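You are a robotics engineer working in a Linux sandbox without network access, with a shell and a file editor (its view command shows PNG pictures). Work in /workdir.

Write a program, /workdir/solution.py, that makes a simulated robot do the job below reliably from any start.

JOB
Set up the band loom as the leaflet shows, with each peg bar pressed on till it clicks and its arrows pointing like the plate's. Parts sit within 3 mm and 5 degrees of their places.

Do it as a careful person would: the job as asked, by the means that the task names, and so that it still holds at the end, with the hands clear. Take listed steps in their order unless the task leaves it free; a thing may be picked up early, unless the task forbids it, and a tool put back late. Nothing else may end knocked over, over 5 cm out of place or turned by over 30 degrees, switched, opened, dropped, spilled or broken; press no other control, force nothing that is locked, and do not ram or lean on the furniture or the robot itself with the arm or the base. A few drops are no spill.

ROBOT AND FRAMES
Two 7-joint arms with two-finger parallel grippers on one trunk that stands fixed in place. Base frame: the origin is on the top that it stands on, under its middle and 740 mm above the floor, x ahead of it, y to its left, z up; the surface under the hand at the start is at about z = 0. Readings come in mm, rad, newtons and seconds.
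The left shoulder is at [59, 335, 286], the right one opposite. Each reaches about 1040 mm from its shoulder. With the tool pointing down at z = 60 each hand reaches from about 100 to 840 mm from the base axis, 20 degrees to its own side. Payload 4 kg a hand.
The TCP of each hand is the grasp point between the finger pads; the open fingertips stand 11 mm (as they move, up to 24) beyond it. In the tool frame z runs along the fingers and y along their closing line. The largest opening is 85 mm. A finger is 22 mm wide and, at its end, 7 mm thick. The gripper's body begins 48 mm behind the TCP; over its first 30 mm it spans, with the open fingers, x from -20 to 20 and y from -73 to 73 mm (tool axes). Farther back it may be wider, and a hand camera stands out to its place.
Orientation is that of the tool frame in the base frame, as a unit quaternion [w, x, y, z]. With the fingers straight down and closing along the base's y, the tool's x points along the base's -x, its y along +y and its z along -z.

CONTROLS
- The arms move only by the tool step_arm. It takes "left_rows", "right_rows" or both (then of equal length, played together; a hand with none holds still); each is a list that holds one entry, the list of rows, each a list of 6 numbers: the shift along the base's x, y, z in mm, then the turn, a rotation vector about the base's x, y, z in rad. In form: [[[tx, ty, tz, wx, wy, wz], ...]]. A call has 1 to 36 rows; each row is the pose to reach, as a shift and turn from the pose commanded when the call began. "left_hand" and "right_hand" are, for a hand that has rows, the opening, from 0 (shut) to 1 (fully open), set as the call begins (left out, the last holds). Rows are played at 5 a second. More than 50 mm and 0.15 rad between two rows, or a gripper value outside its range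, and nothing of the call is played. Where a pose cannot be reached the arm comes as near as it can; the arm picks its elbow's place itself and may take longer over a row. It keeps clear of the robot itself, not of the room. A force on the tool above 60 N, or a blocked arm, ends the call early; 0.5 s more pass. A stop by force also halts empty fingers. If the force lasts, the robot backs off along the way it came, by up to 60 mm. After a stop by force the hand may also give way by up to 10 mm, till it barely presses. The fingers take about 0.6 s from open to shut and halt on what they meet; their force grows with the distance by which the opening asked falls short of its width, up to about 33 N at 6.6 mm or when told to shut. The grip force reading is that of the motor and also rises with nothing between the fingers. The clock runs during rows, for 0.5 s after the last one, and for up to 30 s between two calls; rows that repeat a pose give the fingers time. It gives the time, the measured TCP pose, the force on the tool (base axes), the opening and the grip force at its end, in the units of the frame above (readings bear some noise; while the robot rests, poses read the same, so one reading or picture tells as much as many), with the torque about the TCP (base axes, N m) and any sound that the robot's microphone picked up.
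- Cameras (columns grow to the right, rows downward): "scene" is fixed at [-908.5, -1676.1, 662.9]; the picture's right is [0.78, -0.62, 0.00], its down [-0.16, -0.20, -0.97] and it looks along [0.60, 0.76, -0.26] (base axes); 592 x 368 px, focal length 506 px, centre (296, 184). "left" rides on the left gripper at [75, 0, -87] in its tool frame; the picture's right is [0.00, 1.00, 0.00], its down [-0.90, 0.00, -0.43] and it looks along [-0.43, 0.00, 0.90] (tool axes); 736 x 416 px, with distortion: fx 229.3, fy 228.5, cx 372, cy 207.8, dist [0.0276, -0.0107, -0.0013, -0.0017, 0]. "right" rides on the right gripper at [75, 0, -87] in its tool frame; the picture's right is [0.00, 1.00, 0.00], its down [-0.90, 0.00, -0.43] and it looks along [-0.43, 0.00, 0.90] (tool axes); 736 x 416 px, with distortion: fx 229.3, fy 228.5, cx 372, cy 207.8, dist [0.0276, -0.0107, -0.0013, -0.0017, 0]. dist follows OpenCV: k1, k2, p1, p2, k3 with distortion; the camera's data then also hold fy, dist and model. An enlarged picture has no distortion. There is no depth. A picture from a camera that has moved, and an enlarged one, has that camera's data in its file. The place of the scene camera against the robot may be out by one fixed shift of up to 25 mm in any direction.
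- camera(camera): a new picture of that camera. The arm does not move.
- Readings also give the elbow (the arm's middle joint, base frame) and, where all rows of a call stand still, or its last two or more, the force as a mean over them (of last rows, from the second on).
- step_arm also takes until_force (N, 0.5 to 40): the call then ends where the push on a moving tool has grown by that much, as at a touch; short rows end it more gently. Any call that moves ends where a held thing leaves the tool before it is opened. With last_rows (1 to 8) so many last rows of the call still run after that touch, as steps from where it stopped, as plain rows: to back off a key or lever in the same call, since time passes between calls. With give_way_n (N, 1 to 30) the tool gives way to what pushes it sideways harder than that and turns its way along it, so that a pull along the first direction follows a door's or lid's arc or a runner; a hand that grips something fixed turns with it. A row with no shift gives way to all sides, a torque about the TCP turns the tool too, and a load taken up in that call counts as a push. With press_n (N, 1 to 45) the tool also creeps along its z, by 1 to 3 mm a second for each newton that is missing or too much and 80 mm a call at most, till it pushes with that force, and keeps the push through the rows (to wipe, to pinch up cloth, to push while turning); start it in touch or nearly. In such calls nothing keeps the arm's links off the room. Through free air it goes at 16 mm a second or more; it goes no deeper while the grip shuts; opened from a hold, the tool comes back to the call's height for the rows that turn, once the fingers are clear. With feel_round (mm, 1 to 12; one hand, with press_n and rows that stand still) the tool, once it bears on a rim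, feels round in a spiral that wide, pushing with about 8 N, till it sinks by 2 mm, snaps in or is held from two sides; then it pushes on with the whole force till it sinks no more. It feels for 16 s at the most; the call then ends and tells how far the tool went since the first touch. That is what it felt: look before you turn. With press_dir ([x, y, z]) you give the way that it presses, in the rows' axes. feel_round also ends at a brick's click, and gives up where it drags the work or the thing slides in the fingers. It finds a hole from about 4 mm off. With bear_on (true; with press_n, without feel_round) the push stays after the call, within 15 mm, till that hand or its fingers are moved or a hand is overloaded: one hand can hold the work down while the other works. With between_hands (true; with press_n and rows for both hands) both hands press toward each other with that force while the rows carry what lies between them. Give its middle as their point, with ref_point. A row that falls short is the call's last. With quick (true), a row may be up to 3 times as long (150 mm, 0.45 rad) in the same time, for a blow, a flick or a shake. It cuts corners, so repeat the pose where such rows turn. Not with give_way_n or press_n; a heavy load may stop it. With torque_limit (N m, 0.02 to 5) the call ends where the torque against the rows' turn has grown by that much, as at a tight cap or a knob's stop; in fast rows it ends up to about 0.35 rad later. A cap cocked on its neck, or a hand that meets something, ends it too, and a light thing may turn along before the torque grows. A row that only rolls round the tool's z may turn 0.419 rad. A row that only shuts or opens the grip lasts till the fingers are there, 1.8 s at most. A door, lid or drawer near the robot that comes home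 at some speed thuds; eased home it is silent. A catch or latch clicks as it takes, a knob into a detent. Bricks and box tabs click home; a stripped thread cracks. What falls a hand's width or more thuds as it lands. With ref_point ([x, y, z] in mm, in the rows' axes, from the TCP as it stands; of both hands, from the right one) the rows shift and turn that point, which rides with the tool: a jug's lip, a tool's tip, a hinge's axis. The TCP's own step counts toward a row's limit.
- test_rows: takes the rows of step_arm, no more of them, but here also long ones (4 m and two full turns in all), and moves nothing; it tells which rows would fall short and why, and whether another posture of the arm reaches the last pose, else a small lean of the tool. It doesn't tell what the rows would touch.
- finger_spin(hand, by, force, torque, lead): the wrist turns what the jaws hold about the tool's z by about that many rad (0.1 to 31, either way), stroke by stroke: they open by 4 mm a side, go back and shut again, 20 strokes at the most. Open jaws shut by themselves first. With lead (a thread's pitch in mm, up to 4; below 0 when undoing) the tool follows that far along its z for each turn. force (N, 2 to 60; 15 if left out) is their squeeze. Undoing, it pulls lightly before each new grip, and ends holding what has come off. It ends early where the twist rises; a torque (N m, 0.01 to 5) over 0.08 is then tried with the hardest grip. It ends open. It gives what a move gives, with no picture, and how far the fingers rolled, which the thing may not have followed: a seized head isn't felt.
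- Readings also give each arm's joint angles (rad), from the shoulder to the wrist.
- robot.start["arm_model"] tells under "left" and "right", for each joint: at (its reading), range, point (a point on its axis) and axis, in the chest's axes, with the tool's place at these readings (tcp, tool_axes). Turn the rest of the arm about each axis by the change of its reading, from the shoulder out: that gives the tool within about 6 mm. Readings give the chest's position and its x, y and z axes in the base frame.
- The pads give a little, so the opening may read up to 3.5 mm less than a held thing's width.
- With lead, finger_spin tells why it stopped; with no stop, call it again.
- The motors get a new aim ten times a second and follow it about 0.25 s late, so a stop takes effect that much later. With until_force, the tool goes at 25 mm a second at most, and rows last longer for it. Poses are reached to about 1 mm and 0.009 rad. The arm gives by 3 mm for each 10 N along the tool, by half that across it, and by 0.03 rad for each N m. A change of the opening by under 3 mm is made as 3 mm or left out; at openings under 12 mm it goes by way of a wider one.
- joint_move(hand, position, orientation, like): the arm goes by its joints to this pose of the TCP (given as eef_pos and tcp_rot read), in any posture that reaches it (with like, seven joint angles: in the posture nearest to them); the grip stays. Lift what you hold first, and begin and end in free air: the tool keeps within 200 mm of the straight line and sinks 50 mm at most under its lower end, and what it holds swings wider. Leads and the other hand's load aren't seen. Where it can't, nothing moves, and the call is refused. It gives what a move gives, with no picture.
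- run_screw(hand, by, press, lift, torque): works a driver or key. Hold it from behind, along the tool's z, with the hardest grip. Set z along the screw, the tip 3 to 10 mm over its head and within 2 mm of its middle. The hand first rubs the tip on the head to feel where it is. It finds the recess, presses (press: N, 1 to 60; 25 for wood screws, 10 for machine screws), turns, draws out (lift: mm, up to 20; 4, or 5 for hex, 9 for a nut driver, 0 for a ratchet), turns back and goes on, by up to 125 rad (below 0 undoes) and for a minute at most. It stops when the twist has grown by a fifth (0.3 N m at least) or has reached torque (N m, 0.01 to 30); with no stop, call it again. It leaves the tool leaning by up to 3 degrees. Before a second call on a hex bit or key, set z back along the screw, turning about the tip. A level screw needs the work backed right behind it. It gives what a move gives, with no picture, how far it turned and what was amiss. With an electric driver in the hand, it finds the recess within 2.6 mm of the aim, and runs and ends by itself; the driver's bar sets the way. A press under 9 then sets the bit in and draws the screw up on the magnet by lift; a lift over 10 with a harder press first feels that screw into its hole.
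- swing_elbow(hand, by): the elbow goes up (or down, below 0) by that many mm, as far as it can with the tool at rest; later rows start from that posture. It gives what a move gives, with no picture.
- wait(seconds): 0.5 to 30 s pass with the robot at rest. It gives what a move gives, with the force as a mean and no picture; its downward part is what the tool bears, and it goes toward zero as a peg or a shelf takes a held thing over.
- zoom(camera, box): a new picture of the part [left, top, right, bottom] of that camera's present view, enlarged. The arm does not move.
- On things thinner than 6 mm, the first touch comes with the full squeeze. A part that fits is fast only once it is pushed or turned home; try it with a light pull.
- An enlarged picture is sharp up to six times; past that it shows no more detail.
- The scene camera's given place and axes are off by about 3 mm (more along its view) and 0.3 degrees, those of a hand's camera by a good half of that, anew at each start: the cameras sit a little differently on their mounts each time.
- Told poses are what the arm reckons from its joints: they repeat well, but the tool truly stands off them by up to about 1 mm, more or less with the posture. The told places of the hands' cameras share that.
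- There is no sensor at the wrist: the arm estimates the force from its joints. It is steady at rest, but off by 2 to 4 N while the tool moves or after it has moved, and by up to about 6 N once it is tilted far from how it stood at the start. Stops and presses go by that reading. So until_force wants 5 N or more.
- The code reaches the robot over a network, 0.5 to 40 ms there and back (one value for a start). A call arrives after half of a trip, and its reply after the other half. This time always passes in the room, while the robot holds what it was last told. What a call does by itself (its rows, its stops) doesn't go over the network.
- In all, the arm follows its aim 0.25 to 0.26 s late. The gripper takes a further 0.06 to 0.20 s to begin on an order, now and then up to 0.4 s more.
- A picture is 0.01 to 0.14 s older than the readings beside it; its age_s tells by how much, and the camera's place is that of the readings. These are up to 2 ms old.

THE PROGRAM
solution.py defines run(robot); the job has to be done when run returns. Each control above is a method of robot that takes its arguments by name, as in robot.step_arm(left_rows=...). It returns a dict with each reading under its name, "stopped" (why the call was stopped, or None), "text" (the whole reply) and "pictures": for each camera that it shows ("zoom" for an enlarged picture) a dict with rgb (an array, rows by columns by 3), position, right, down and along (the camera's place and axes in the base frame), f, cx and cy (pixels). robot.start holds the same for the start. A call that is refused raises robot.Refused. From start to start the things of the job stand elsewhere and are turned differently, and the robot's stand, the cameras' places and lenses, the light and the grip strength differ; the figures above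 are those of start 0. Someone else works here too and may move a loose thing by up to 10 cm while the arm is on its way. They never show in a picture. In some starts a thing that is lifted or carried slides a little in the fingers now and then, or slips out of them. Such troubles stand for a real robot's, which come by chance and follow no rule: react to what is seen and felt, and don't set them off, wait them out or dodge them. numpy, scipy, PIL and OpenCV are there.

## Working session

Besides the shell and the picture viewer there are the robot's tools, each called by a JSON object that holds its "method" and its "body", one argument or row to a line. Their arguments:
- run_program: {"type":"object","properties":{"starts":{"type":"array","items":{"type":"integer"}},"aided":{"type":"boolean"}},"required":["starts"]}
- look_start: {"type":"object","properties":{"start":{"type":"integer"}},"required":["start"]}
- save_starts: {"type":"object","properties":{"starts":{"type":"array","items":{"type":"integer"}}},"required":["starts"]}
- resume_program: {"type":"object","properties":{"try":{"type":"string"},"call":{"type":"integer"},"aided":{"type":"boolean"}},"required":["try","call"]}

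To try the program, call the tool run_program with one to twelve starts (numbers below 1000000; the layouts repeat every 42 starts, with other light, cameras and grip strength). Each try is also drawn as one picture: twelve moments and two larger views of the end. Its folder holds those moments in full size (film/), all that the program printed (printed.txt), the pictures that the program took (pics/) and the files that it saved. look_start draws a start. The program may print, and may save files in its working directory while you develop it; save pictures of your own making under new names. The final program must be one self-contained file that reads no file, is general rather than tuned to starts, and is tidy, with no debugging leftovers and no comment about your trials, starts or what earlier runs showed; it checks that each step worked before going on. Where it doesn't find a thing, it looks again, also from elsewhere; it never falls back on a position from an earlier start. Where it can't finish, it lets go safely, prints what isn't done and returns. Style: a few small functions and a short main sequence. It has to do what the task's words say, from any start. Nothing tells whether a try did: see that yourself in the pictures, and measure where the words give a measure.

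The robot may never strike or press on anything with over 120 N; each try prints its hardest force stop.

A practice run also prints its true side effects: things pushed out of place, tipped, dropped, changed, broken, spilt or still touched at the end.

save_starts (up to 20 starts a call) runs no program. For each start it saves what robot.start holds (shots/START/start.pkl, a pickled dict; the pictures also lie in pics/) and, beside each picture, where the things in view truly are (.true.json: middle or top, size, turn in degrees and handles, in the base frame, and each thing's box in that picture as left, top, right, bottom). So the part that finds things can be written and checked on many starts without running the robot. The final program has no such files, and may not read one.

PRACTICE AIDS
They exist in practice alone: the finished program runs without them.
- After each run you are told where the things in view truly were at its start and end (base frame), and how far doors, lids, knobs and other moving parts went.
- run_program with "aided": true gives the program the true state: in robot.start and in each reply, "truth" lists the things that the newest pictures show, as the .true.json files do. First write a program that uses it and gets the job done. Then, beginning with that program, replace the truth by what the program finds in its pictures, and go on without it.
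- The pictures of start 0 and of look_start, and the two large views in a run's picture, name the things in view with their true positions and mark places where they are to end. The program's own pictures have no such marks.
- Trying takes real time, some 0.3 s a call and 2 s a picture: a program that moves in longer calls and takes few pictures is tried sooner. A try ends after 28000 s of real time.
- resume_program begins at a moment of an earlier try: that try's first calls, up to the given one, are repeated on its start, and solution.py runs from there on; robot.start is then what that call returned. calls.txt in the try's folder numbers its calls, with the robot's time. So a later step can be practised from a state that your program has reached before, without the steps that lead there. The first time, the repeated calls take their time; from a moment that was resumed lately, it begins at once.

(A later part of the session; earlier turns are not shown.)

{"method": "run_program", "body": {
  "starts": [28,29,30,31,32,33,34,35,38,40,41],
  "aided": true
}}

```text
start 28: the program ran to its end; ended at 977 s after 669 calls; force stops 0; side effects: none; picture: runs/024_start28/film.png
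truly, at the start (base frame, mm): loom plate middle [348.0, 41.0, 11.0], turned 85.0 degrees; band cup middle [568.0, 345.0, 13.0], turned 7.0 degrees; band cup middle [138.0, -258.0, 13.0], turned 93.0 degrees; band hook middle [498.0, -72.0, 7.0], turned -98.0 degrees; short peg bar middle [438.0, -130.0, 8.0], turned -59.0 degrees; long peg bar middle [421.0, -206.0, 8.0], turned 38.0 degrees; short peg bar middle [328.0, -362.0, 8.0], turned -149.0 degrees; medium peg bar middle [533.0, -257.0, 8.0], turned -136.0 degrees; medium peg bar middle [235.0, -285.0, 8.0], turned 33.0 degrees; medium peg bar middle [481.0, 468.0, 8.0], turned -6.0 degrees; long peg bar middle [306.0, -271.0, 8.0], turned 79.0 degrees; short peg bar middle [115.0, -157.0, 8.0], turned -58.0 degrees; long peg bar middle [348.0, 419.0, 8.0], turned 47.0 degrees; medium peg bar middle [198.0, 178.0, 8.0], turned -66.0 degrees; medium peg bar middle [36.0, 166.0, 8.0], turned -13.0 degrees; medium peg bar middle [146.0, -14.0, 8.0], turned 148.0 degrees
truly, at the end (base frame, mm): loom plate middle [344.0, 42.0, 11.0], turned 86.0 degrees; band cup middle [321.0, -98.0, 13.0], turned -94.0 degrees; band cup middle [342.0, 185.0, 13.0], turned 86.0 degrees; band hook middle [423.0, 10.0, 19.0], turned 85.0 degrees; short peg bar middle [263.0, -12.0, 22.0], turned 86.0 degrees; long peg bar middle [268.0, 48.0, 22.0], turned 85.0 degrees; short peg bar middle [391.0, -22.0, 22.0], turned 85.0 degrees; medium peg bar middle [304.0, 105.0, 22.0], turned 86.0 degrees; medium peg bar middle [363.0, 41.0, 22.0], turned 86.0 degrees; medium peg bar middle [359.0, -19.0, 22.0], turned 86.0 degrees; long peg bar middle [336.0, 103.0, 22.0], turned 85.0 degrees; short peg bar middle [400.0, 98.0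, 22.0], turned 86.0 degrees; long peg bar middle [395.0, 38.0, 22.0], turned 86.0 degrees; medium peg bar middle [295.0, -14.0, 22.0], turned 86.0 degrees; medium peg bar middle [300.0, 46.0, 22.0], turned 85.0 degrees; medium peg bar middle [368.0, 100.0, 22.0], turned 86.0 degrees
Setback: the part is not where it was
Setback: the part has slid in the fingers
Setback: stopped in row 4 (left hand): the held thing left the tool
Setback: stopped in row 1 (right hand): the held thing left the tool
The loom is set up.

start 29: the program ran to its end; ended at 834 s after 558 calls; force stops 0; side effects: none; picture: runs/024_start29/film.png
truly, at the start (base frame, mm): loom plate middle [375.0, 250.0, 11.0], turned -90.0 degrees; band cup middle [204.0, 677.0, 13.0], turned -40.0 degrees; band cup middle [331.0, 77.0, 13.0], turned 175.0 degrees; band hook middle [195.0, 196.0, 7.0], turned -131.0 degrees; short peg bar middle [510.0, -11.0, 8.0], turned -160.0 degrees; long peg bar middle [192.0, 41.0, 8.0], turned -12.0 degrees; short peg bar middle [401.0, 34.0, 8.0], turned 43.0 degrees; medium peg bar middle [118.0, -93.0, 8.0], turned 106.0 degrees; medium peg bar middle [225.0, -31.0, 8.0], turned -105.0 degrees; medium peg bar middle [157.0, 521.0, 8.0], turned 36.0 degrees; long peg bar middle [283.0, -17.0, 8.0], turned -93.0 degrees; short peg bar middle [469.0, -121.0, 8.0], turned -60.0 degrees; long peg bar middle [328.0, 504.0, 8.0], turned 32.0 degrees; medium peg bar middle [136.0, 425.0, 8.0], turned 118.0 degrees; medium peg bar middle [334.0, 423.0, 8.0], turned 97.0 degrees; medium peg bar middle [387.0, 647.0, 8.0], turned -149.0 degrees
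truly, at the end (base frame, mm): loom plate middle [372.0, 248.0, 11.0], turned -90.0 degrees; band cup middle [385.0, 390.0, 13.0], turned 90.0 degrees; band cup middle [385.0, 106.0, 13.0], turned -90.0 degrees; band hook middle [291.0, 275.0, 19.0], turned -90.0 degrees; short peg bar middle [385.0, 248.0, 22.0], turned -90.0 degrees; long peg bar middle [385.0, 188.0, 22.0], turned -90.0 degrees; short peg bar middle [449.0, 308.0, 22.0], turned -91.0 degrees; medium peg bar middle [353.0, 188.0, 22.0], turned -90.0 degrees; medium peg bar middle [417.0, 188.0, 22.0], turned -90.0 degrees; medium peg bar middle [353.0, 308.0, 22.0], turned -90.0 degrees; long peg bar middle [321.0, 248.0, 22.0], turned -90.0 degrees; short peg bar middle [321.0, 308.0, 22.0], turned -90.0 degrees; long peg bar middle [449.0, 248.0, 22.0], turned -90.0 degrees; medium peg bar middle [417.0, 248.0, 22.0], turned -90.0 degrees; medium peg bar middle [417.0, 308.0, 22.0], turned -90.0 degrees; medium peg bar middle [353.0, 248.0, 22.0], turned -90.0 degrees
The loom is set up.

start 30: the program ran to its end; ended at 884 s after 587 calls; force stops 0; side effects: none; picture: runs/024_start30/film.png
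truly, at the start (base frame, mm): loom plate middle [372.0, 140.0, 11.0], turned 92.0 degrees; band cup middle [315.0, 546.0, 13.0], turned -127.0 degrees; band cup middle [462.0, -48.0, 13.0], turned 4.0 degrees; band hook middle [179.0, 260.0, 7.0], turned 118.0 degrees; short peg bar middle [266.0, -147.0, 8.0], turned 1.0 degrees; long peg bar middle [232.0, -68.0, 8.0], turned -140.0 degrees; short peg bar middle [594.0, -84.0, 8.0], turned -43.0 degrees; medium peg bar middle [147.0, 83.0, 8.0], turned 172.0 degrees; medium peg bar middle [368.0, -81.0, 8.0], turned 159.0 degrees; long peg bar middle [363.0, -161.0, 8.0], turned -122.0 degrees; short peg bar middle [298.0, -236.0, 8.0], turned 10.0 degrees; long peg bar middle [371.0, 376.0, 8.0], turned 34.0 degrees; medium peg bar middle [396.0, 462.0, 8.0], turned 78.0 degrees; medium peg bar middle [46.0, 442.0, 8.0], turned 177.0 degrees; medium peg bar middle [432.0, 571.0, 8.0], turned -63.0 degrees; short peg bar middle [259.0, 426.0, 8.0], turned -118.0 degrees
truly, at the end (base frame, mm): loom plate middle [366.0, 139.0, 11.0], turned 91.0 degrees; band cup middle [356.0, -3.0, 13.0], turned -89.0 degrees; band cup middle [349.0, 281.0, 13.0], turned 92.0 degrees; band hook middle [447.0, 117.0, 19.0], turned 91.0 degrees; short peg bar middle [287.0, 197.0, 22.0], turned 91.0 degrees; long peg bar middle [354.0, 79.0, 22.0], turned 91.0 degrees; short peg bar middle [353.0, 139.0, 22.0], turned 91.0 degrees; medium peg bar middle [321.0, 138.0, 22.0], turned 91.0 degrees; medium peg bar middle [322.0, 78.0, 22.0], turned 91.0 degrees; medium peg bar middle [385.0, 140.0, 22.0], turned 91.0 degrees; long peg bar middle [351.0, 199.0, 22.0], turned 91.0 degrees; short peg bar middle [418.0, 81.0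, 22.0], turned 91.0 degrees; long peg bar middle [289.0, 137.0, 22.0], turned 91.0 degrees; medium peg bar middle [319.0, 198.0, 22.0], turned 91.0 degrees; medium peg bar middle [383.0, 200.0, 22.0], turned 91.0 degrees; medium peg bar middle [386.0, 80.0, 22.0], turned 91.0 degrees
The loom is set up.

start 31: the program ran to its end; ended at 800 s after 546 calls; force stops 0; side effects: none; picture: runs/024_start31/film.png
truly, at the start (base frame, mm): loom plate middle [395.0, 52.0, 11.0], turned -90.0 degrees; band cup middle [380.0, 420.0, 13.0], turned 121.0 degrees; band cup middle [231.0, 23.0, 13.0], turned 74.0 degrees; band hook middle [74.0, 185.0, 7.0], turned 104.0 degrees; short peg bar middle [234.0, -240.0, 8.0], turned 94.0 degrees; long peg bar middle [242.0, -91.0, 8.0], turned -76.0 degrees; short peg bar middle [357.0, -150.0, 8.0], turned -39.0 degrees; medium peg bar middle [153.0, -287.0, 8.0], turned 68.0 degrees; medium peg bar middle [474.0, -169.0, 8.0], turned -139.0 degrees; medium peg bar middle [494.0, 416.0, 8.0], turned 126.0 degrees; long peg bar middle [377.0, -225.0, 8.0], turned 135.0 degrees; short peg bar middle [347.0, -305.0, 8.0], turned -152.0 degrees; long peg bar middle [282.0, 483.0, 8.0], turned -133.0 degrees; medium peg bar middle [356.0, 261.0, 8.0], turned -32.0 degrees; medium peg bar middle [469.0, 242.0, 8.0], turned 156.0 degrees; medium peg bar middle [153.0, 20.0, 8.0], turned -120.0 degrees
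truly, at the end (base frame, mm): loom plate middle [388.0, 54.0, 11.0], turned -91.0 degrees; band cup middle [402.0, 195.0, 13.0], turned 90.0 degrees; band cup middle [400.0, -88.0, 13.0], turned -90.0 degrees; band hook middle [307.0, 79.0, 19.0], turned -91.0 degrees; short peg bar middle [401.0, 53.0, 22.0], turned -91.0 degrees; long peg bar middle [465.0, 53.0, 22.0], turned -90.0 degrees; short peg bar middle [465.0, 113.0, 22.0], turned -91.0 degrees; medium peg bar middle [368.0, -6.0, 22.0], turned -91.0 degrees; medium peg bar middle [432.0, -7.0, 22.0], turned -91.0 degrees; medium peg bar middle [369.0, 54.0, 22.0], turned -91.0 degrees; long peg bar middle [400.0, -7.0, 22.0], turned -90.0 degrees; short peg bar middle [337.0, 114.0, 22.0], turned -90.0 degrees; long peg bar middle [337.0, 54.0, 22.0], turned -91.0 degrees; medium peg bar middle [433.0, 53.0, 22.0], turned -91.0 degrees; medium peg bar middle [433.0, 113.0, 22.0], turned -91.0 degrees; medium peg bar middle [369.0, 114.0, 22.0], turned -91.0 degrees
The loom is set up.

start 32: the program ran to its end; ended at 863 s after 589 calls; force stops 0; side effects: none; picture: runs/024_start32/film.png
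truly, at the start (base frame, mm): loom plate middle [392.0, -61.0, 11.0], turned -92.0 degrees; band cup middle [458.0, 177.0, 13.0], turned 80.0 degrees; band cup middle [391.0, -380.0, 13.0], turned -3.0 degrees; band hook middle [85.0, -78.0, 7.0], turned -91.0 degrees; long peg bar middle [274.0, -305.0, 8.0], turned 137.0 degrees; short peg bar middle [241.0, -434.0, 8.0], turned -9.0 degrees; medium peg bar middle [242.0, 102.0, 8.0], turned 44.0 degrees; long peg bar middle [149.0, -413.0, 8.0], turned -146.0 degrees; short peg bar middle [526.0, -400.0, 8.0], turned 26.0 degrees; long peg bar middle [203.0, -1.0, 8.0], turned 118.0 degrees; medium peg bar middle [351.0, 349.0, 8.0], turned 5.0 degrees; medium peg bar middle [385.0, 251.0, 8.0], turned 7.0 degrees; medium peg bar middle [320.0, 189.0, 8.0], turned 177.0 degrees; short peg bar middle [126.0, 99.0, 8.0], turned 45.0 degrees; long peg bar middle [179.0, 197.0, 8.0], turned 52.0 degrees; short peg bar middle [274.0, 277.0, 8.0], turned -35.0 degrees
truly, at the end (base frame, mm): loom plate middle [386.0, -63.0, 11.0], turned -92.0 degrees; band cup middle [403.0, 78.0, 13.0], turned 88.0 degrees; band cup middle [395.0, -205.0, 13.0], turned -92.0 degrees; band hook middle [306.0, -36.0, 19.0], turned -92.0 degrees; short peg bar middle [333.0, -121.0, 22.0], turned -92.0 degrees; long peg bar middle [401.0, -3.0, 22.0], turned -92.0 degrees; short peg bar middle [337.0, -1.0, 22.0], turned -92.0 degrees; medium peg bar middle [433.0, -4.0, 22.0], turned -91.0 degrees; medium peg bar middle [369.0, -2.0, 22.0], turned -92.0 degrees; medium peg bar middle [431.0, -64.0, 22.0], turned -91.0 degrees; long peg bar middle [335.0, -61.0, 22.0], turned -92.0 degrees; short peg bar middle [399.0, -63.0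, 22.0], turned -92.0 degrees; long peg bar middle [463.0, -65.0, 22.0], turned -91.0 degrees; medium peg bar middle [365.0, -122.0, 22.0], turned -91.0 degrees; medium peg bar middle [367.0, -62.0, 22.0], turned -91.0 degrees; medium peg bar middle [429.0, -124.0, 22.0], turned -91.0 degrees
Setback: the part is not where it was
The loom is set up.

start 33: the program ran to its end; ended at 833 s after 577 calls; force stops 0; side effects: none; picture: runs/024_start33/film.png
truly, at the start (base frame, mm): loom plate middle [394.0, 208.0, 11.0], turned -93.0 degrees; band cup middle [251.0, 520.0, 13.0], turned -169.0 degrees; band cup middle [325.0, -145.0, 13.0], turned -170.0 degrees; band hook middle [227.0, 62.0, 7.0], turned 104.0 degrees; short peg bar middle [393.0, -94.0, 8.0], turned -87.0 degrees; long peg bar middle [478.0, -110.0, 8.0], turned 42.0 degrees; short peg bar middle [226.0, -89.0, 8.0], turned 30.0 degrees; medium peg bar middle [375.0, 4.0, 8.0], turned -45.0 degrees; medium peg bar middle [595.0, -42.0, 8.0], turned -139.0 degrees; medium peg bar middle [307.0, 448.0, 8.0], turned 8.0 degrees; long peg bar middle [446.0, -14.0, 8.0], turned -84.0 degrees; short peg bar middle [137.0, 143.0, 8.0], turned 126.0 degrees; medium peg bar middle [220.0, 331.0, 8.0], turned -57.0 degrees; medium peg bar middle [340.0, 577.0, 8.0], turned 147.0 degrees; medium peg bar middle [495.0, 587.0, 8.0], turned -71.0 degrees; short peg bar middle [273.0, 674.0, 8.0], turned 141.0 degrees
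truly, at the end (base frame, mm): loom plate middle [389.0, 209.0, 11.0], turned -93.0 degrees; band cup middle [408.0, 351.0, 13.0], turned 87.0 degrees; band cup middle [396.0, 67.0, 13.0], turned -92.0 degrees; band hook middle [310.0, 239.0, 19.0], turned -93.0 degrees; short peg bar middle [463.0, 146.0, 22.0], turned -93.0 degrees; long peg bar middle [399.0, 149.0, 22.0], turned -93.0 degrees; short peg bar middle [402.0, 209.0, 22.0], turned -93.0 degrees; medium peg bar middle [437.0, 267.0, 22.0], turned -93.0 degrees; medium peg bar middle [431.0, 147.0, 22.0], turned -93.0 degrees; medium peg bar middle [434.0, 207.0, 22.0], turned -93.0 degrees; long peg bar middle [466.0, 206.0, 22.0], turned -93.0 degrees; short peg bar middle [469.0, 266.0, 22.0], turned -93.0 degrees; long peg bar middle [338.0, 211.0, 22.0], turned -93.0 degrees; medium peg bar middle [367.0, 150.0, 22.0], turned -93.0 degrees; medium peg bar middle [373.0, 270.0, 22.0], turned -92.0 degrees; medium peg bar middle [370.0, 210.0, 22.0], turned -93.0 degrees
Setback: the part is not where it was
The loom is set up.

start 34: the program ran to its end; ended at 2845 s after 1563 calls; force stops 0; side effects: none; picture: runs/024_start34/film.png
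truly, at the start (base frame, mm): loom plate middle [325.0, -100.0, 11.0], turned -90.0 degrees; band cup middle [342.0, 99.0, 13.0], turned 29.0 degrees; band cup middle [389.0, -286.0, 13.0], turned 50.0 degrees; band hook middle [160.0, -4.0, 7.0], turned 46.0 degrees; short peg bar middle [447.0, -391.0, 8.0], turned 30.0 degrees; long peg bar middle [89.0, -121.0, 8.0], turned 31.0 degrees; short peg bar middle [145.0, -457.0, 8.0], turned 22.0 degrees; medium peg bar middle [347.0, -417.0, 8.0], turned -80.0 degrees; medium peg bar middle [192.0, -278.0, 8.0], turned 161.0 degrees; medium peg bar middle [274.0, 262.0, 8.0], turned -94.0 degrees; long peg bar middle [271.0, -432.0, 8.0], turned 73.0 degrees; short peg bar middle [567.0, -418.0, 8.0], turned -28.0 degrees; long peg bar middle [207.0, 176.0, 8.0], turned 177.0 degrees; medium peg bar middle [420.0, 209.0, 8.0], turned -63.0 degrees; long peg bar middle [360.0, 228.0, 8.0], turned 89.0 degrees; short peg bar middle [417.0, 111.0, 8.0], turned -55.0 degrees
truly, at the end (base frame, mm): loom plate middle [321.0, -100.0, 11.0], turned -90.0 degrees; band cup middle [342.0, 99.0, 13.0], turned 29.0 degrees; band cup middle [389.0, -286.0, 13.0], turned 50.0 degrees; band hook middle [160.0, -4.0, 7.0], turned 46.0 degrees; short peg bar middle [398.0, -160.0, 22.0], turned -91.0 degrees; long peg bar middle [398.0, -100.0, 22.0], turned -90.0 degrees; short peg bar middle [334.0, -100.0, 22.0], turned -90.0 degrees; medium peg bar middle [347.0, -417.0, 8.0], turned -80.0 degrees; medium peg bar middle [366.0, -40.0, 22.0], turned -90.0 degrees; medium peg bar middle [366.0, -160.0, 22.0], turned -90.0 degrees; long peg bar middle [271.0, -432.0, 8.0], turned 73.0 degrees; short peg bar middle [567.0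, -418.0, 8.0], turned -28.0 degrees; long peg bar middle [334.0, -40.0, 22.0], turned -90.0 degrees; medium peg bar middle [135.0, 317.0, 8.0], turned 86.0 degrees; medium peg bar middle [366.0, -100.0, 22.0], turned -90.0 degrees; medium peg bar middle [302.0, -40.0, 22.0], turned -90.0 degrees
 not where it was
Setback: the part is not where it was
Setback: the part is not where it was
Setback: the part is not where it was
Setback: the part is not where it was
Setback: the part is not where it was
Setback: the part is not where it was
Setback: the part is not where it was
Setback: the part is not where it was
Setback: the part is not where it was
Setback: the part is not where it was
Setback: the part is not where it was
Setback: the part is not where it was
Setback: the part is not where it was
Setback: the part is not where it was
Setback: the part is not where it was
Setback: the part is not where it was
Setback: the part is not where it was
Setback: the part is not where it was
Setback: the part is not where it was
Setback: the part is not where it was
Setback: the part is not where it was
Setback: the part is not where it was
Setback: the part is not where it was
Setback: the part is not where it was
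Setback: the part is not where it was
Setback: the part is not where it was
Setback: the part is not where it was
Setback: the part is not where it was
Setback: the part is not where it was
Setback: the part is not where it was
Setback: the part is not where it was
Setback: the part is not where it was
Setback: the part is not where it was
Setback: the part is not where it was
Setback: the part is not where it was
Setback: the part is not where it was
Setback: the part is not where it was
Setback: the part is not where it was
Setback: the part is not where it was
Setback: the part is not where it was
Setback: the part is not where it was
Setback: the part is not where it was
Setback: the part is not where it was
Setback: the part is not where it was
Setback: the part is not where it was
Setback: the part is not where it was
Setback: the part is not where it was
Setback: the part is not where it was
Setback: the part is not where it was
Setback: the part is not where it was
Setback: the part is not where it was
Setback: the part is not where it was
Setback: the part is not where it was
Setback: the part is not where it was
Setback: the part is not where it was
Setback: the part is not where it was
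Setback: the part is not where it was
Setback: the part is not where it was
Setback: the part is not where it was
Setback: the part is not where it was
Setback: the part is not where it was
Setback: the part is not where it was
Setback: the part is not where it was
Not in place: {'purple': 2, 'green': 2, 'pink': 1, 'orange': 1, 'blue': 1, 'yellow': 1}

start 35: the program ran to its end; ended at 966 s after 644 calls; force stops 0; side effects: none; picture: runs/024_start35/film.png
truly, at the start (base frame, mm): loom plate middle [414.0, 133.0, 11.0], turned -86.0 degrees; band cup middle [308.0, 617.0, 13.0], turned -32.0 degrees; band cup middle [341.0, -79.0, 13.0], turned 31.0 degrees; band hook middle [254.0, 152.0, 7.0], turned -104.0 degrees; short peg bar middle [279.0, -213.0, 8.0], turned 112.0 degrees; long peg bar middle [95.0, 50.0, 8.0], turned 87.0 degrees; medium peg bar middle [510.0, -225.0, 8.0], turned -17.0 degrees; medium peg bar middle [400.0, -191.0, 8.0], turned -8.0 degrees; medium peg bar middle [343.0, 321.0, 8.0], turned 112.0 degrees; long peg bar middle [230.0, -45.0, 8.0], turned -92.0 degrees; short peg bar middle [422.0, -59.0, 8.0], turned 165.0 degrees; long peg bar middle [527.0, 432.0, 8.0], turned -79.0 degrees; medium peg bar middle [265.0, 452.0, 8.0], turned 167.0 degrees; medium peg bar middle [184.0, 273.0, 8.0], turned -8.0 degrees; medium peg bar middle [382.0, 405.0, 8.0], turned -146.0 degrees; short peg bar middle [432.0, 308.0, 8.0], turned 103.0 degrees
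truly, at the end (base frame, mm): loom plate middle [410.0, 134.0, 11.0], turned -87.0 degrees; band cup middle [415.0, 276.0, 13.0], turned 94.0 degrees; band cup middle [432.0, -6.0, 13.0], turned -87.0 degrees; band hook middle [327.0, 154.0, 19.0], turned -87.0 degrees; short peg bar middle [362.0, 71.0, 22.0], turned -86.0 degrees; long peg bar middle [426.0, 75.0, 22.0], turned -87.0 degrees; short peg bar middle [355.0, 191.0, 22.0], turned -87.0 degrees; medium peg bar middle [394.0, 73.0, 22.0], turned -87.0 degrees; medium peg bar middle [387.0, 192.0, 22.0], turned -86.0 degrees; medium peg bar middle [451.0, 196.0, 22.0], turned -87.0 degrees; long peg bar middle [487.0, 138.0, 22.0], turned -87.0 degrees; short peg bar middle [490.0, 78.0, 22.0], turned -87.0 degrees; long peg bar middle [419.0, 194.0, 22.0], turned -87.0 degrees; medium peg bar middle [391.0, 133.0, 22.0], turned -87.0 degrees; medium peg bar middle [455.0, 136.0, 22.0], turned -87.0 degrees; medium peg bar middle [458.0, 77.0, 22.0], turned -87.0 degrees
Setback: the part is not where it was
Setback: the part is not where it was
Setback: stopped (right hand): the held thing left the tool
Setback: the plate is not where it was
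The loom is set up.

start 38: the program ran to its end; ended at 896 s after 609 calls; force stops 0; side effects: none; picture: runs/024_start38/film.png
truly, at the start (base frame, mm): loom plate middle [397.0, -70.0, 11.0], turned -88.0 degrees; band cup middle [324.0, 170.0, 13.0], turned 16.0 degrees; band cup middle [248.0, -342.0, 13.0], turned -79.0 degrees; band hook middle [218.0, -108.0, 7.0], turned -99.0 degrees; short peg bar middle [434.0, -377.0, 8.0], turned -98.0 degrees; long peg bar middle [94.0, -144.0, 8.0], turned -87.0 degrees; short peg bar middle [478.0, -280.0, 8.0], turned 9.0 degrees; medium peg bar middle [595.0, -279.0, 8.0], turned 162.0 degrees; medium peg bar middle [254.0, -257.0, 8.0], turned 121.0 degrees; medium peg bar middle [455.0, 210.0, 8.0], turned -42.0 degrees; long peg bar middle [363.0, -304.0, 8.0], turned 140.0 degrees; short peg bar middle [299.0, -445.0, 8.0], turned -13.0 degrees; long peg bar middle [199.0, 286.0, 8.0], turned -53.0 degrees; medium peg bar middle [460.0, 339.0, 8.0], turned 23.0 degrees; medium peg bar middle [239.0, 9.0, 8.0], turned 162.0 degrees; medium peg bar middle [294.0, 312.0, 8.0], turned 118.0 degrees
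truly, at the end (base frame, mm): loom plate middle [391.0, -71.0, 11.0], turned -88.0 degrees; band cup middle [399.0, 71.0, 13.0], turned 93.0 degrees; band cup middle [408.0, -212.0, 13.0], turned -89.0 degrees; band hook middle [309.0, -47.0, 19.0], turned -88.0 degrees; short peg bar middle [338.0, -13.0, 22.0], turned -88.0 degrees; long peg bar middle [402.0, -11.0, 22.0], turned -88.0 degrees; short peg bar middle [404.0, -71.0, 22.0], turned -88.0 degrees; medium peg bar middle [374.0, -131.0, 22.0], turned -88.0 degrees; medium peg bar middle [436.0, -70.0, 22.0], turned -88.0 degrees; medium peg bar middle [438.0, -129.0, 22.0], turned -88.0 degrees; long peg bar middle [468.0, -69.0, 22.0], turned -88.0 degrees; short peg bar middle [342.0, -132.0, 22.0], turned -88.0 degrees; long peg bar middle [340.0, -73.0, 22.0], turned -88.0 degrees; medium peg bar middle [372.0, -72.0, 22.0], turned -88.0 degrees; medium peg bar middle [434.0, -10.0, 22.0], turned -88.0 degrees; medium peg bar middle [370.0, -12.0, 22.0], turned -88.0 degrees
Setback: the plate is not where it was
The loom is set up.

start 40: the program ran to its end; ended at 3428 s after 1539 calls; force stops 0; side effects: none; picture: runs/024_start40/film.png
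truly, at the start (base frame, mm): loom plate middle [334.0, 64.0, 11.0], turned -55.0 degrees; band cup middle [435.0, 280.0, 13.0], turned -102.0 degrees; band cup middle [451.0, -188.0, 13.0], turned -171.0 degrees; band hook middle [131.0, 10.0, 7.0], turned 86.0 degrees; short peg bar middle [76.0, -42.0, 8.0], turned 94.0 degrees; long peg bar middle [577.0, -161.0, 8.0], turned 36.0 degrees; short peg bar middle [262.0, -302.0, 8.0], turned 156.0 degrees; medium peg bar middle [377.0, -139.0, 8.0], turned -90.0 degrees; medium peg bar middle [124.0, -114.0, 8.0], turned 108.0 degrees; medium peg bar middle [352.0, 577.0, 8.0], turned 162.0 degrees; long peg bar middle [159.0, -257.0, 8.0], turned -35.0 degrees; short peg bar middle [211.0, -137.0, 8.0], turned -41.0 degrees; long peg bar middle [497.0, 505.0, 8.0], turned -172.0 degrees; medium peg bar middle [135.0, 339.0, 8.0], turned 87.0 degrees; medium peg bar middle [332.0, 493.0, 8.0], turned 89.0 degrees; medium peg bar middle [240.0, 374.0, 8.0], turned 116.0 degrees
truly, at the end (base frame, mm): loom plate middle [330.0, 66.0, 11.0], turned -55.0 degrees; band cup middle [435.0, 280.0, 13.0], turned -102.0 degrees; band cup middle [451.0, -188.0, 13.0], turned -171.0 degrees; band hook middle [131.0, 10.0, 7.0], turned 86.0 degrees; short peg bar middle [76.0, -42.0, 8.0], turned 94.0 degrees; long peg bar middle [393.0, 110.0, 22.0], turned -55.0 degrees; short peg bar middle [341.0, 73.0, 22.0], turned -55.0 degrees; medium peg bar middle [333.0, 141.0, 22.0], turned -55.0 degrees; medium peg bar middle [367.0, 91.0, 22.0], turned -56.0 degrees; medium peg bar middle [352.0, 577.0, 8.0], turned 162.0 degrees; long peg bar middle [159.0, -257.0, 8.0], turned -35.0 degrees; short peg bar middle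 [428.0, 60.0, 22.0], turned -55.0 degrees; long peg bar middle [375.0, 24.0, 22.0], turned -56.0 degrees; medium peg bar middle [135.0, 339.0, 8.0], turned 87.0 degrees; medium peg bar middle [280.0, 104.0, 22.0], turned -55.0 degrees; medium peg bar middle [401.0, 42.0, 22.0], turned -55.0 degrees
 not where it was
Setback: the part is not where it was
Setback: the part is not where it was
Setback: the part is not where it was
Setback: the part is not where it was
Setback: the part is not where it was
Setback: the part is not where it was
Setback: the part is not where it was
Setback: the part is not where it was
Setback: the part is not where it was
Setback: the part is not where it was
Setback: the part is not where it was
Setback: the part is not where it was
Setback: the part is not where it was
Setback: the part is not where it was
Setback: the part is not where it was
Setback: the part is not where it was
Setback: the part is not where it was
Setback: the part is not where it was
Setback: the part is not where it was
Setback: the part is not where it was
Setback: the part is not where it was
Setback: the part is not where it was
Setback: the part is not where it was
Setback: the part is not where it was
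Setback: the part is not where it was
Setback: the part is not where it was
Setback: the part is not where it was
Setback: the part is not where it was
Setback: the part is not where it was
Setback: the part is not where it was
Setback: the part is not where it was
Setback: the part is not where it was
Setback: the part is not where it was
Setback: the part is not where it was
Setback: the part is not where it was
Setback: the part is not where it was
Setback: the part is not where it was
Setback: the part is not where it was
Setback: the part is not where it was
Setback: the part is not where it was
Setback: the part is not where it was
Setback: the part is not where it was
Setback: the part is not where it was
Setback: the part is not where it was
Setback: the part is not where it was
Setback: the part is not where it was
Setback: the part is not where it was
Setback: the part is not where it was
Setback: the part is not where it was
Setback: the part is not where it was
Setback: the part is not where it was
Setback: the part is not where it was
Setback: the part is not where it was
Setback: the part is not where it was
Setback: the part is not where it was
Setback: the part is not where it was
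Setback: the part is not where it was
Setback: the part is not where it was
Setback: the part is not where it was
Setback: the part is not where it was
Setback: the part is not where it was
Setback: the part is not where it was
Setback: the part is not where it was
Not in place: {'purple': 2, 'green': 2, 'pink': 1, 'orange': 1, 'blue': 1, 'yellow': 1}

start 41: the program ran to its end; ended at 1168 s after 755 calls; force stops 0; side effects: none; picture: runs/024_start41/film.png
truly, at the start (base frame, mm): loom plate middle [290.0, 47.0, 11.0], turned -89.0 degrees; band cup middle [4.0, 228.0, 13.0], turned -26.0 degrees; band cup middle [394.0, -193.0, 13.0], turned -2.0 degrees; band hook middle [149.0, 195.0, 7.0], turned 76.0 degrees; short peg bar middle [216.0, -130.0, 8.0], turned -164.0 degrees; long peg bar middle [89.0, -110.0, 8.0], turned 22.0 degrees; short peg bar middle [163.0, -186.0, 8.0], turned 7.0 degrees; medium peg bar middle [474.0, -150.0, 8.0], turned 17.0 degrees; medium peg bar middle [267.0, -190.0, 8.0], turned -156.0 degrees; medium peg bar middle [428.0, 366.0, 8.0], turned 99.0 degrees; long peg bar middle [451.0, -305.0, 8.0], turned 119.0 degrees; short peg bar middle [276.0, -288.0, 8.0], turned 164.0 degrees; long peg bar middle [236.0, 238.0, 8.0], turned 35.0 degrees; medium peg bar middle [531.0, 375.0, 8.0], turned -29.0 degrees; medium peg bar middle [400.0, 232.0, 8.0], turned 143.0 degrees; medium peg bar middle [329.0, 276.0, 8.0], turned -71.0 degrees
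truly, at the end (base frame, mm): loom plate middle [286.0, 49.0, 11.0], turned -89.0 degrees; band cup middle [296.0, 191.0, 13.0], turned 92.0 degrees; band cup middle [302.0, -93.0, 13.0], turned -89.0 degrees; band hook middle [205.0, 73.0, 19.0], turned -89.0 degrees; short peg bar middle [361.0, 110.0, 22.0], turned -89.0 degrees; long peg bar middle [297.0, 109.0, 22.0], turned -89.0 degrees; short peg bar middle [233.0, 107.0, 22.0], turned -88.0 degrees; medium peg bar middle [265.0, 108.0, 22.0], turned -89.0 degrees; medium peg bar middle [332.0, -10.0, 22.0], turned -89.0 degrees; medium peg bar middle [267.0, 48.0, 22.0], turned -89.0 degrees; long peg bar middle [235.0, 47.0, 22.0], turned -89.0 degrees; short peg bar middle [299.0, 49.0, 22.0], turned -89.0 degrees; long peg bar middle [363.0, 50.0, 22.0], turned -89.0 degrees; medium peg bar middle [268.0, -12.0, 22.0], turned -89.0 degrees; medium peg bar middle [329.0, 110.0, 22.0], turned -89.0 degrees; medium peg bar middle [331.0, 50.0, 22.0], turned -89.0 degrees
Setback: the part is not where it was
Setback: stopped in row 9 (left hand): the held thing left the tool
Setback: the part has slid in the fingers
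Setback: the part has slid in the fingers
Setback: stopped in row 15 (left hand): the held thing left the tool
Setback: the part is not where it was
Setback: the part is not where it was
Setback: the part is not where it was
Setback: the part is not where it was
Setback: the part is not where it was
The loom is set up.
```

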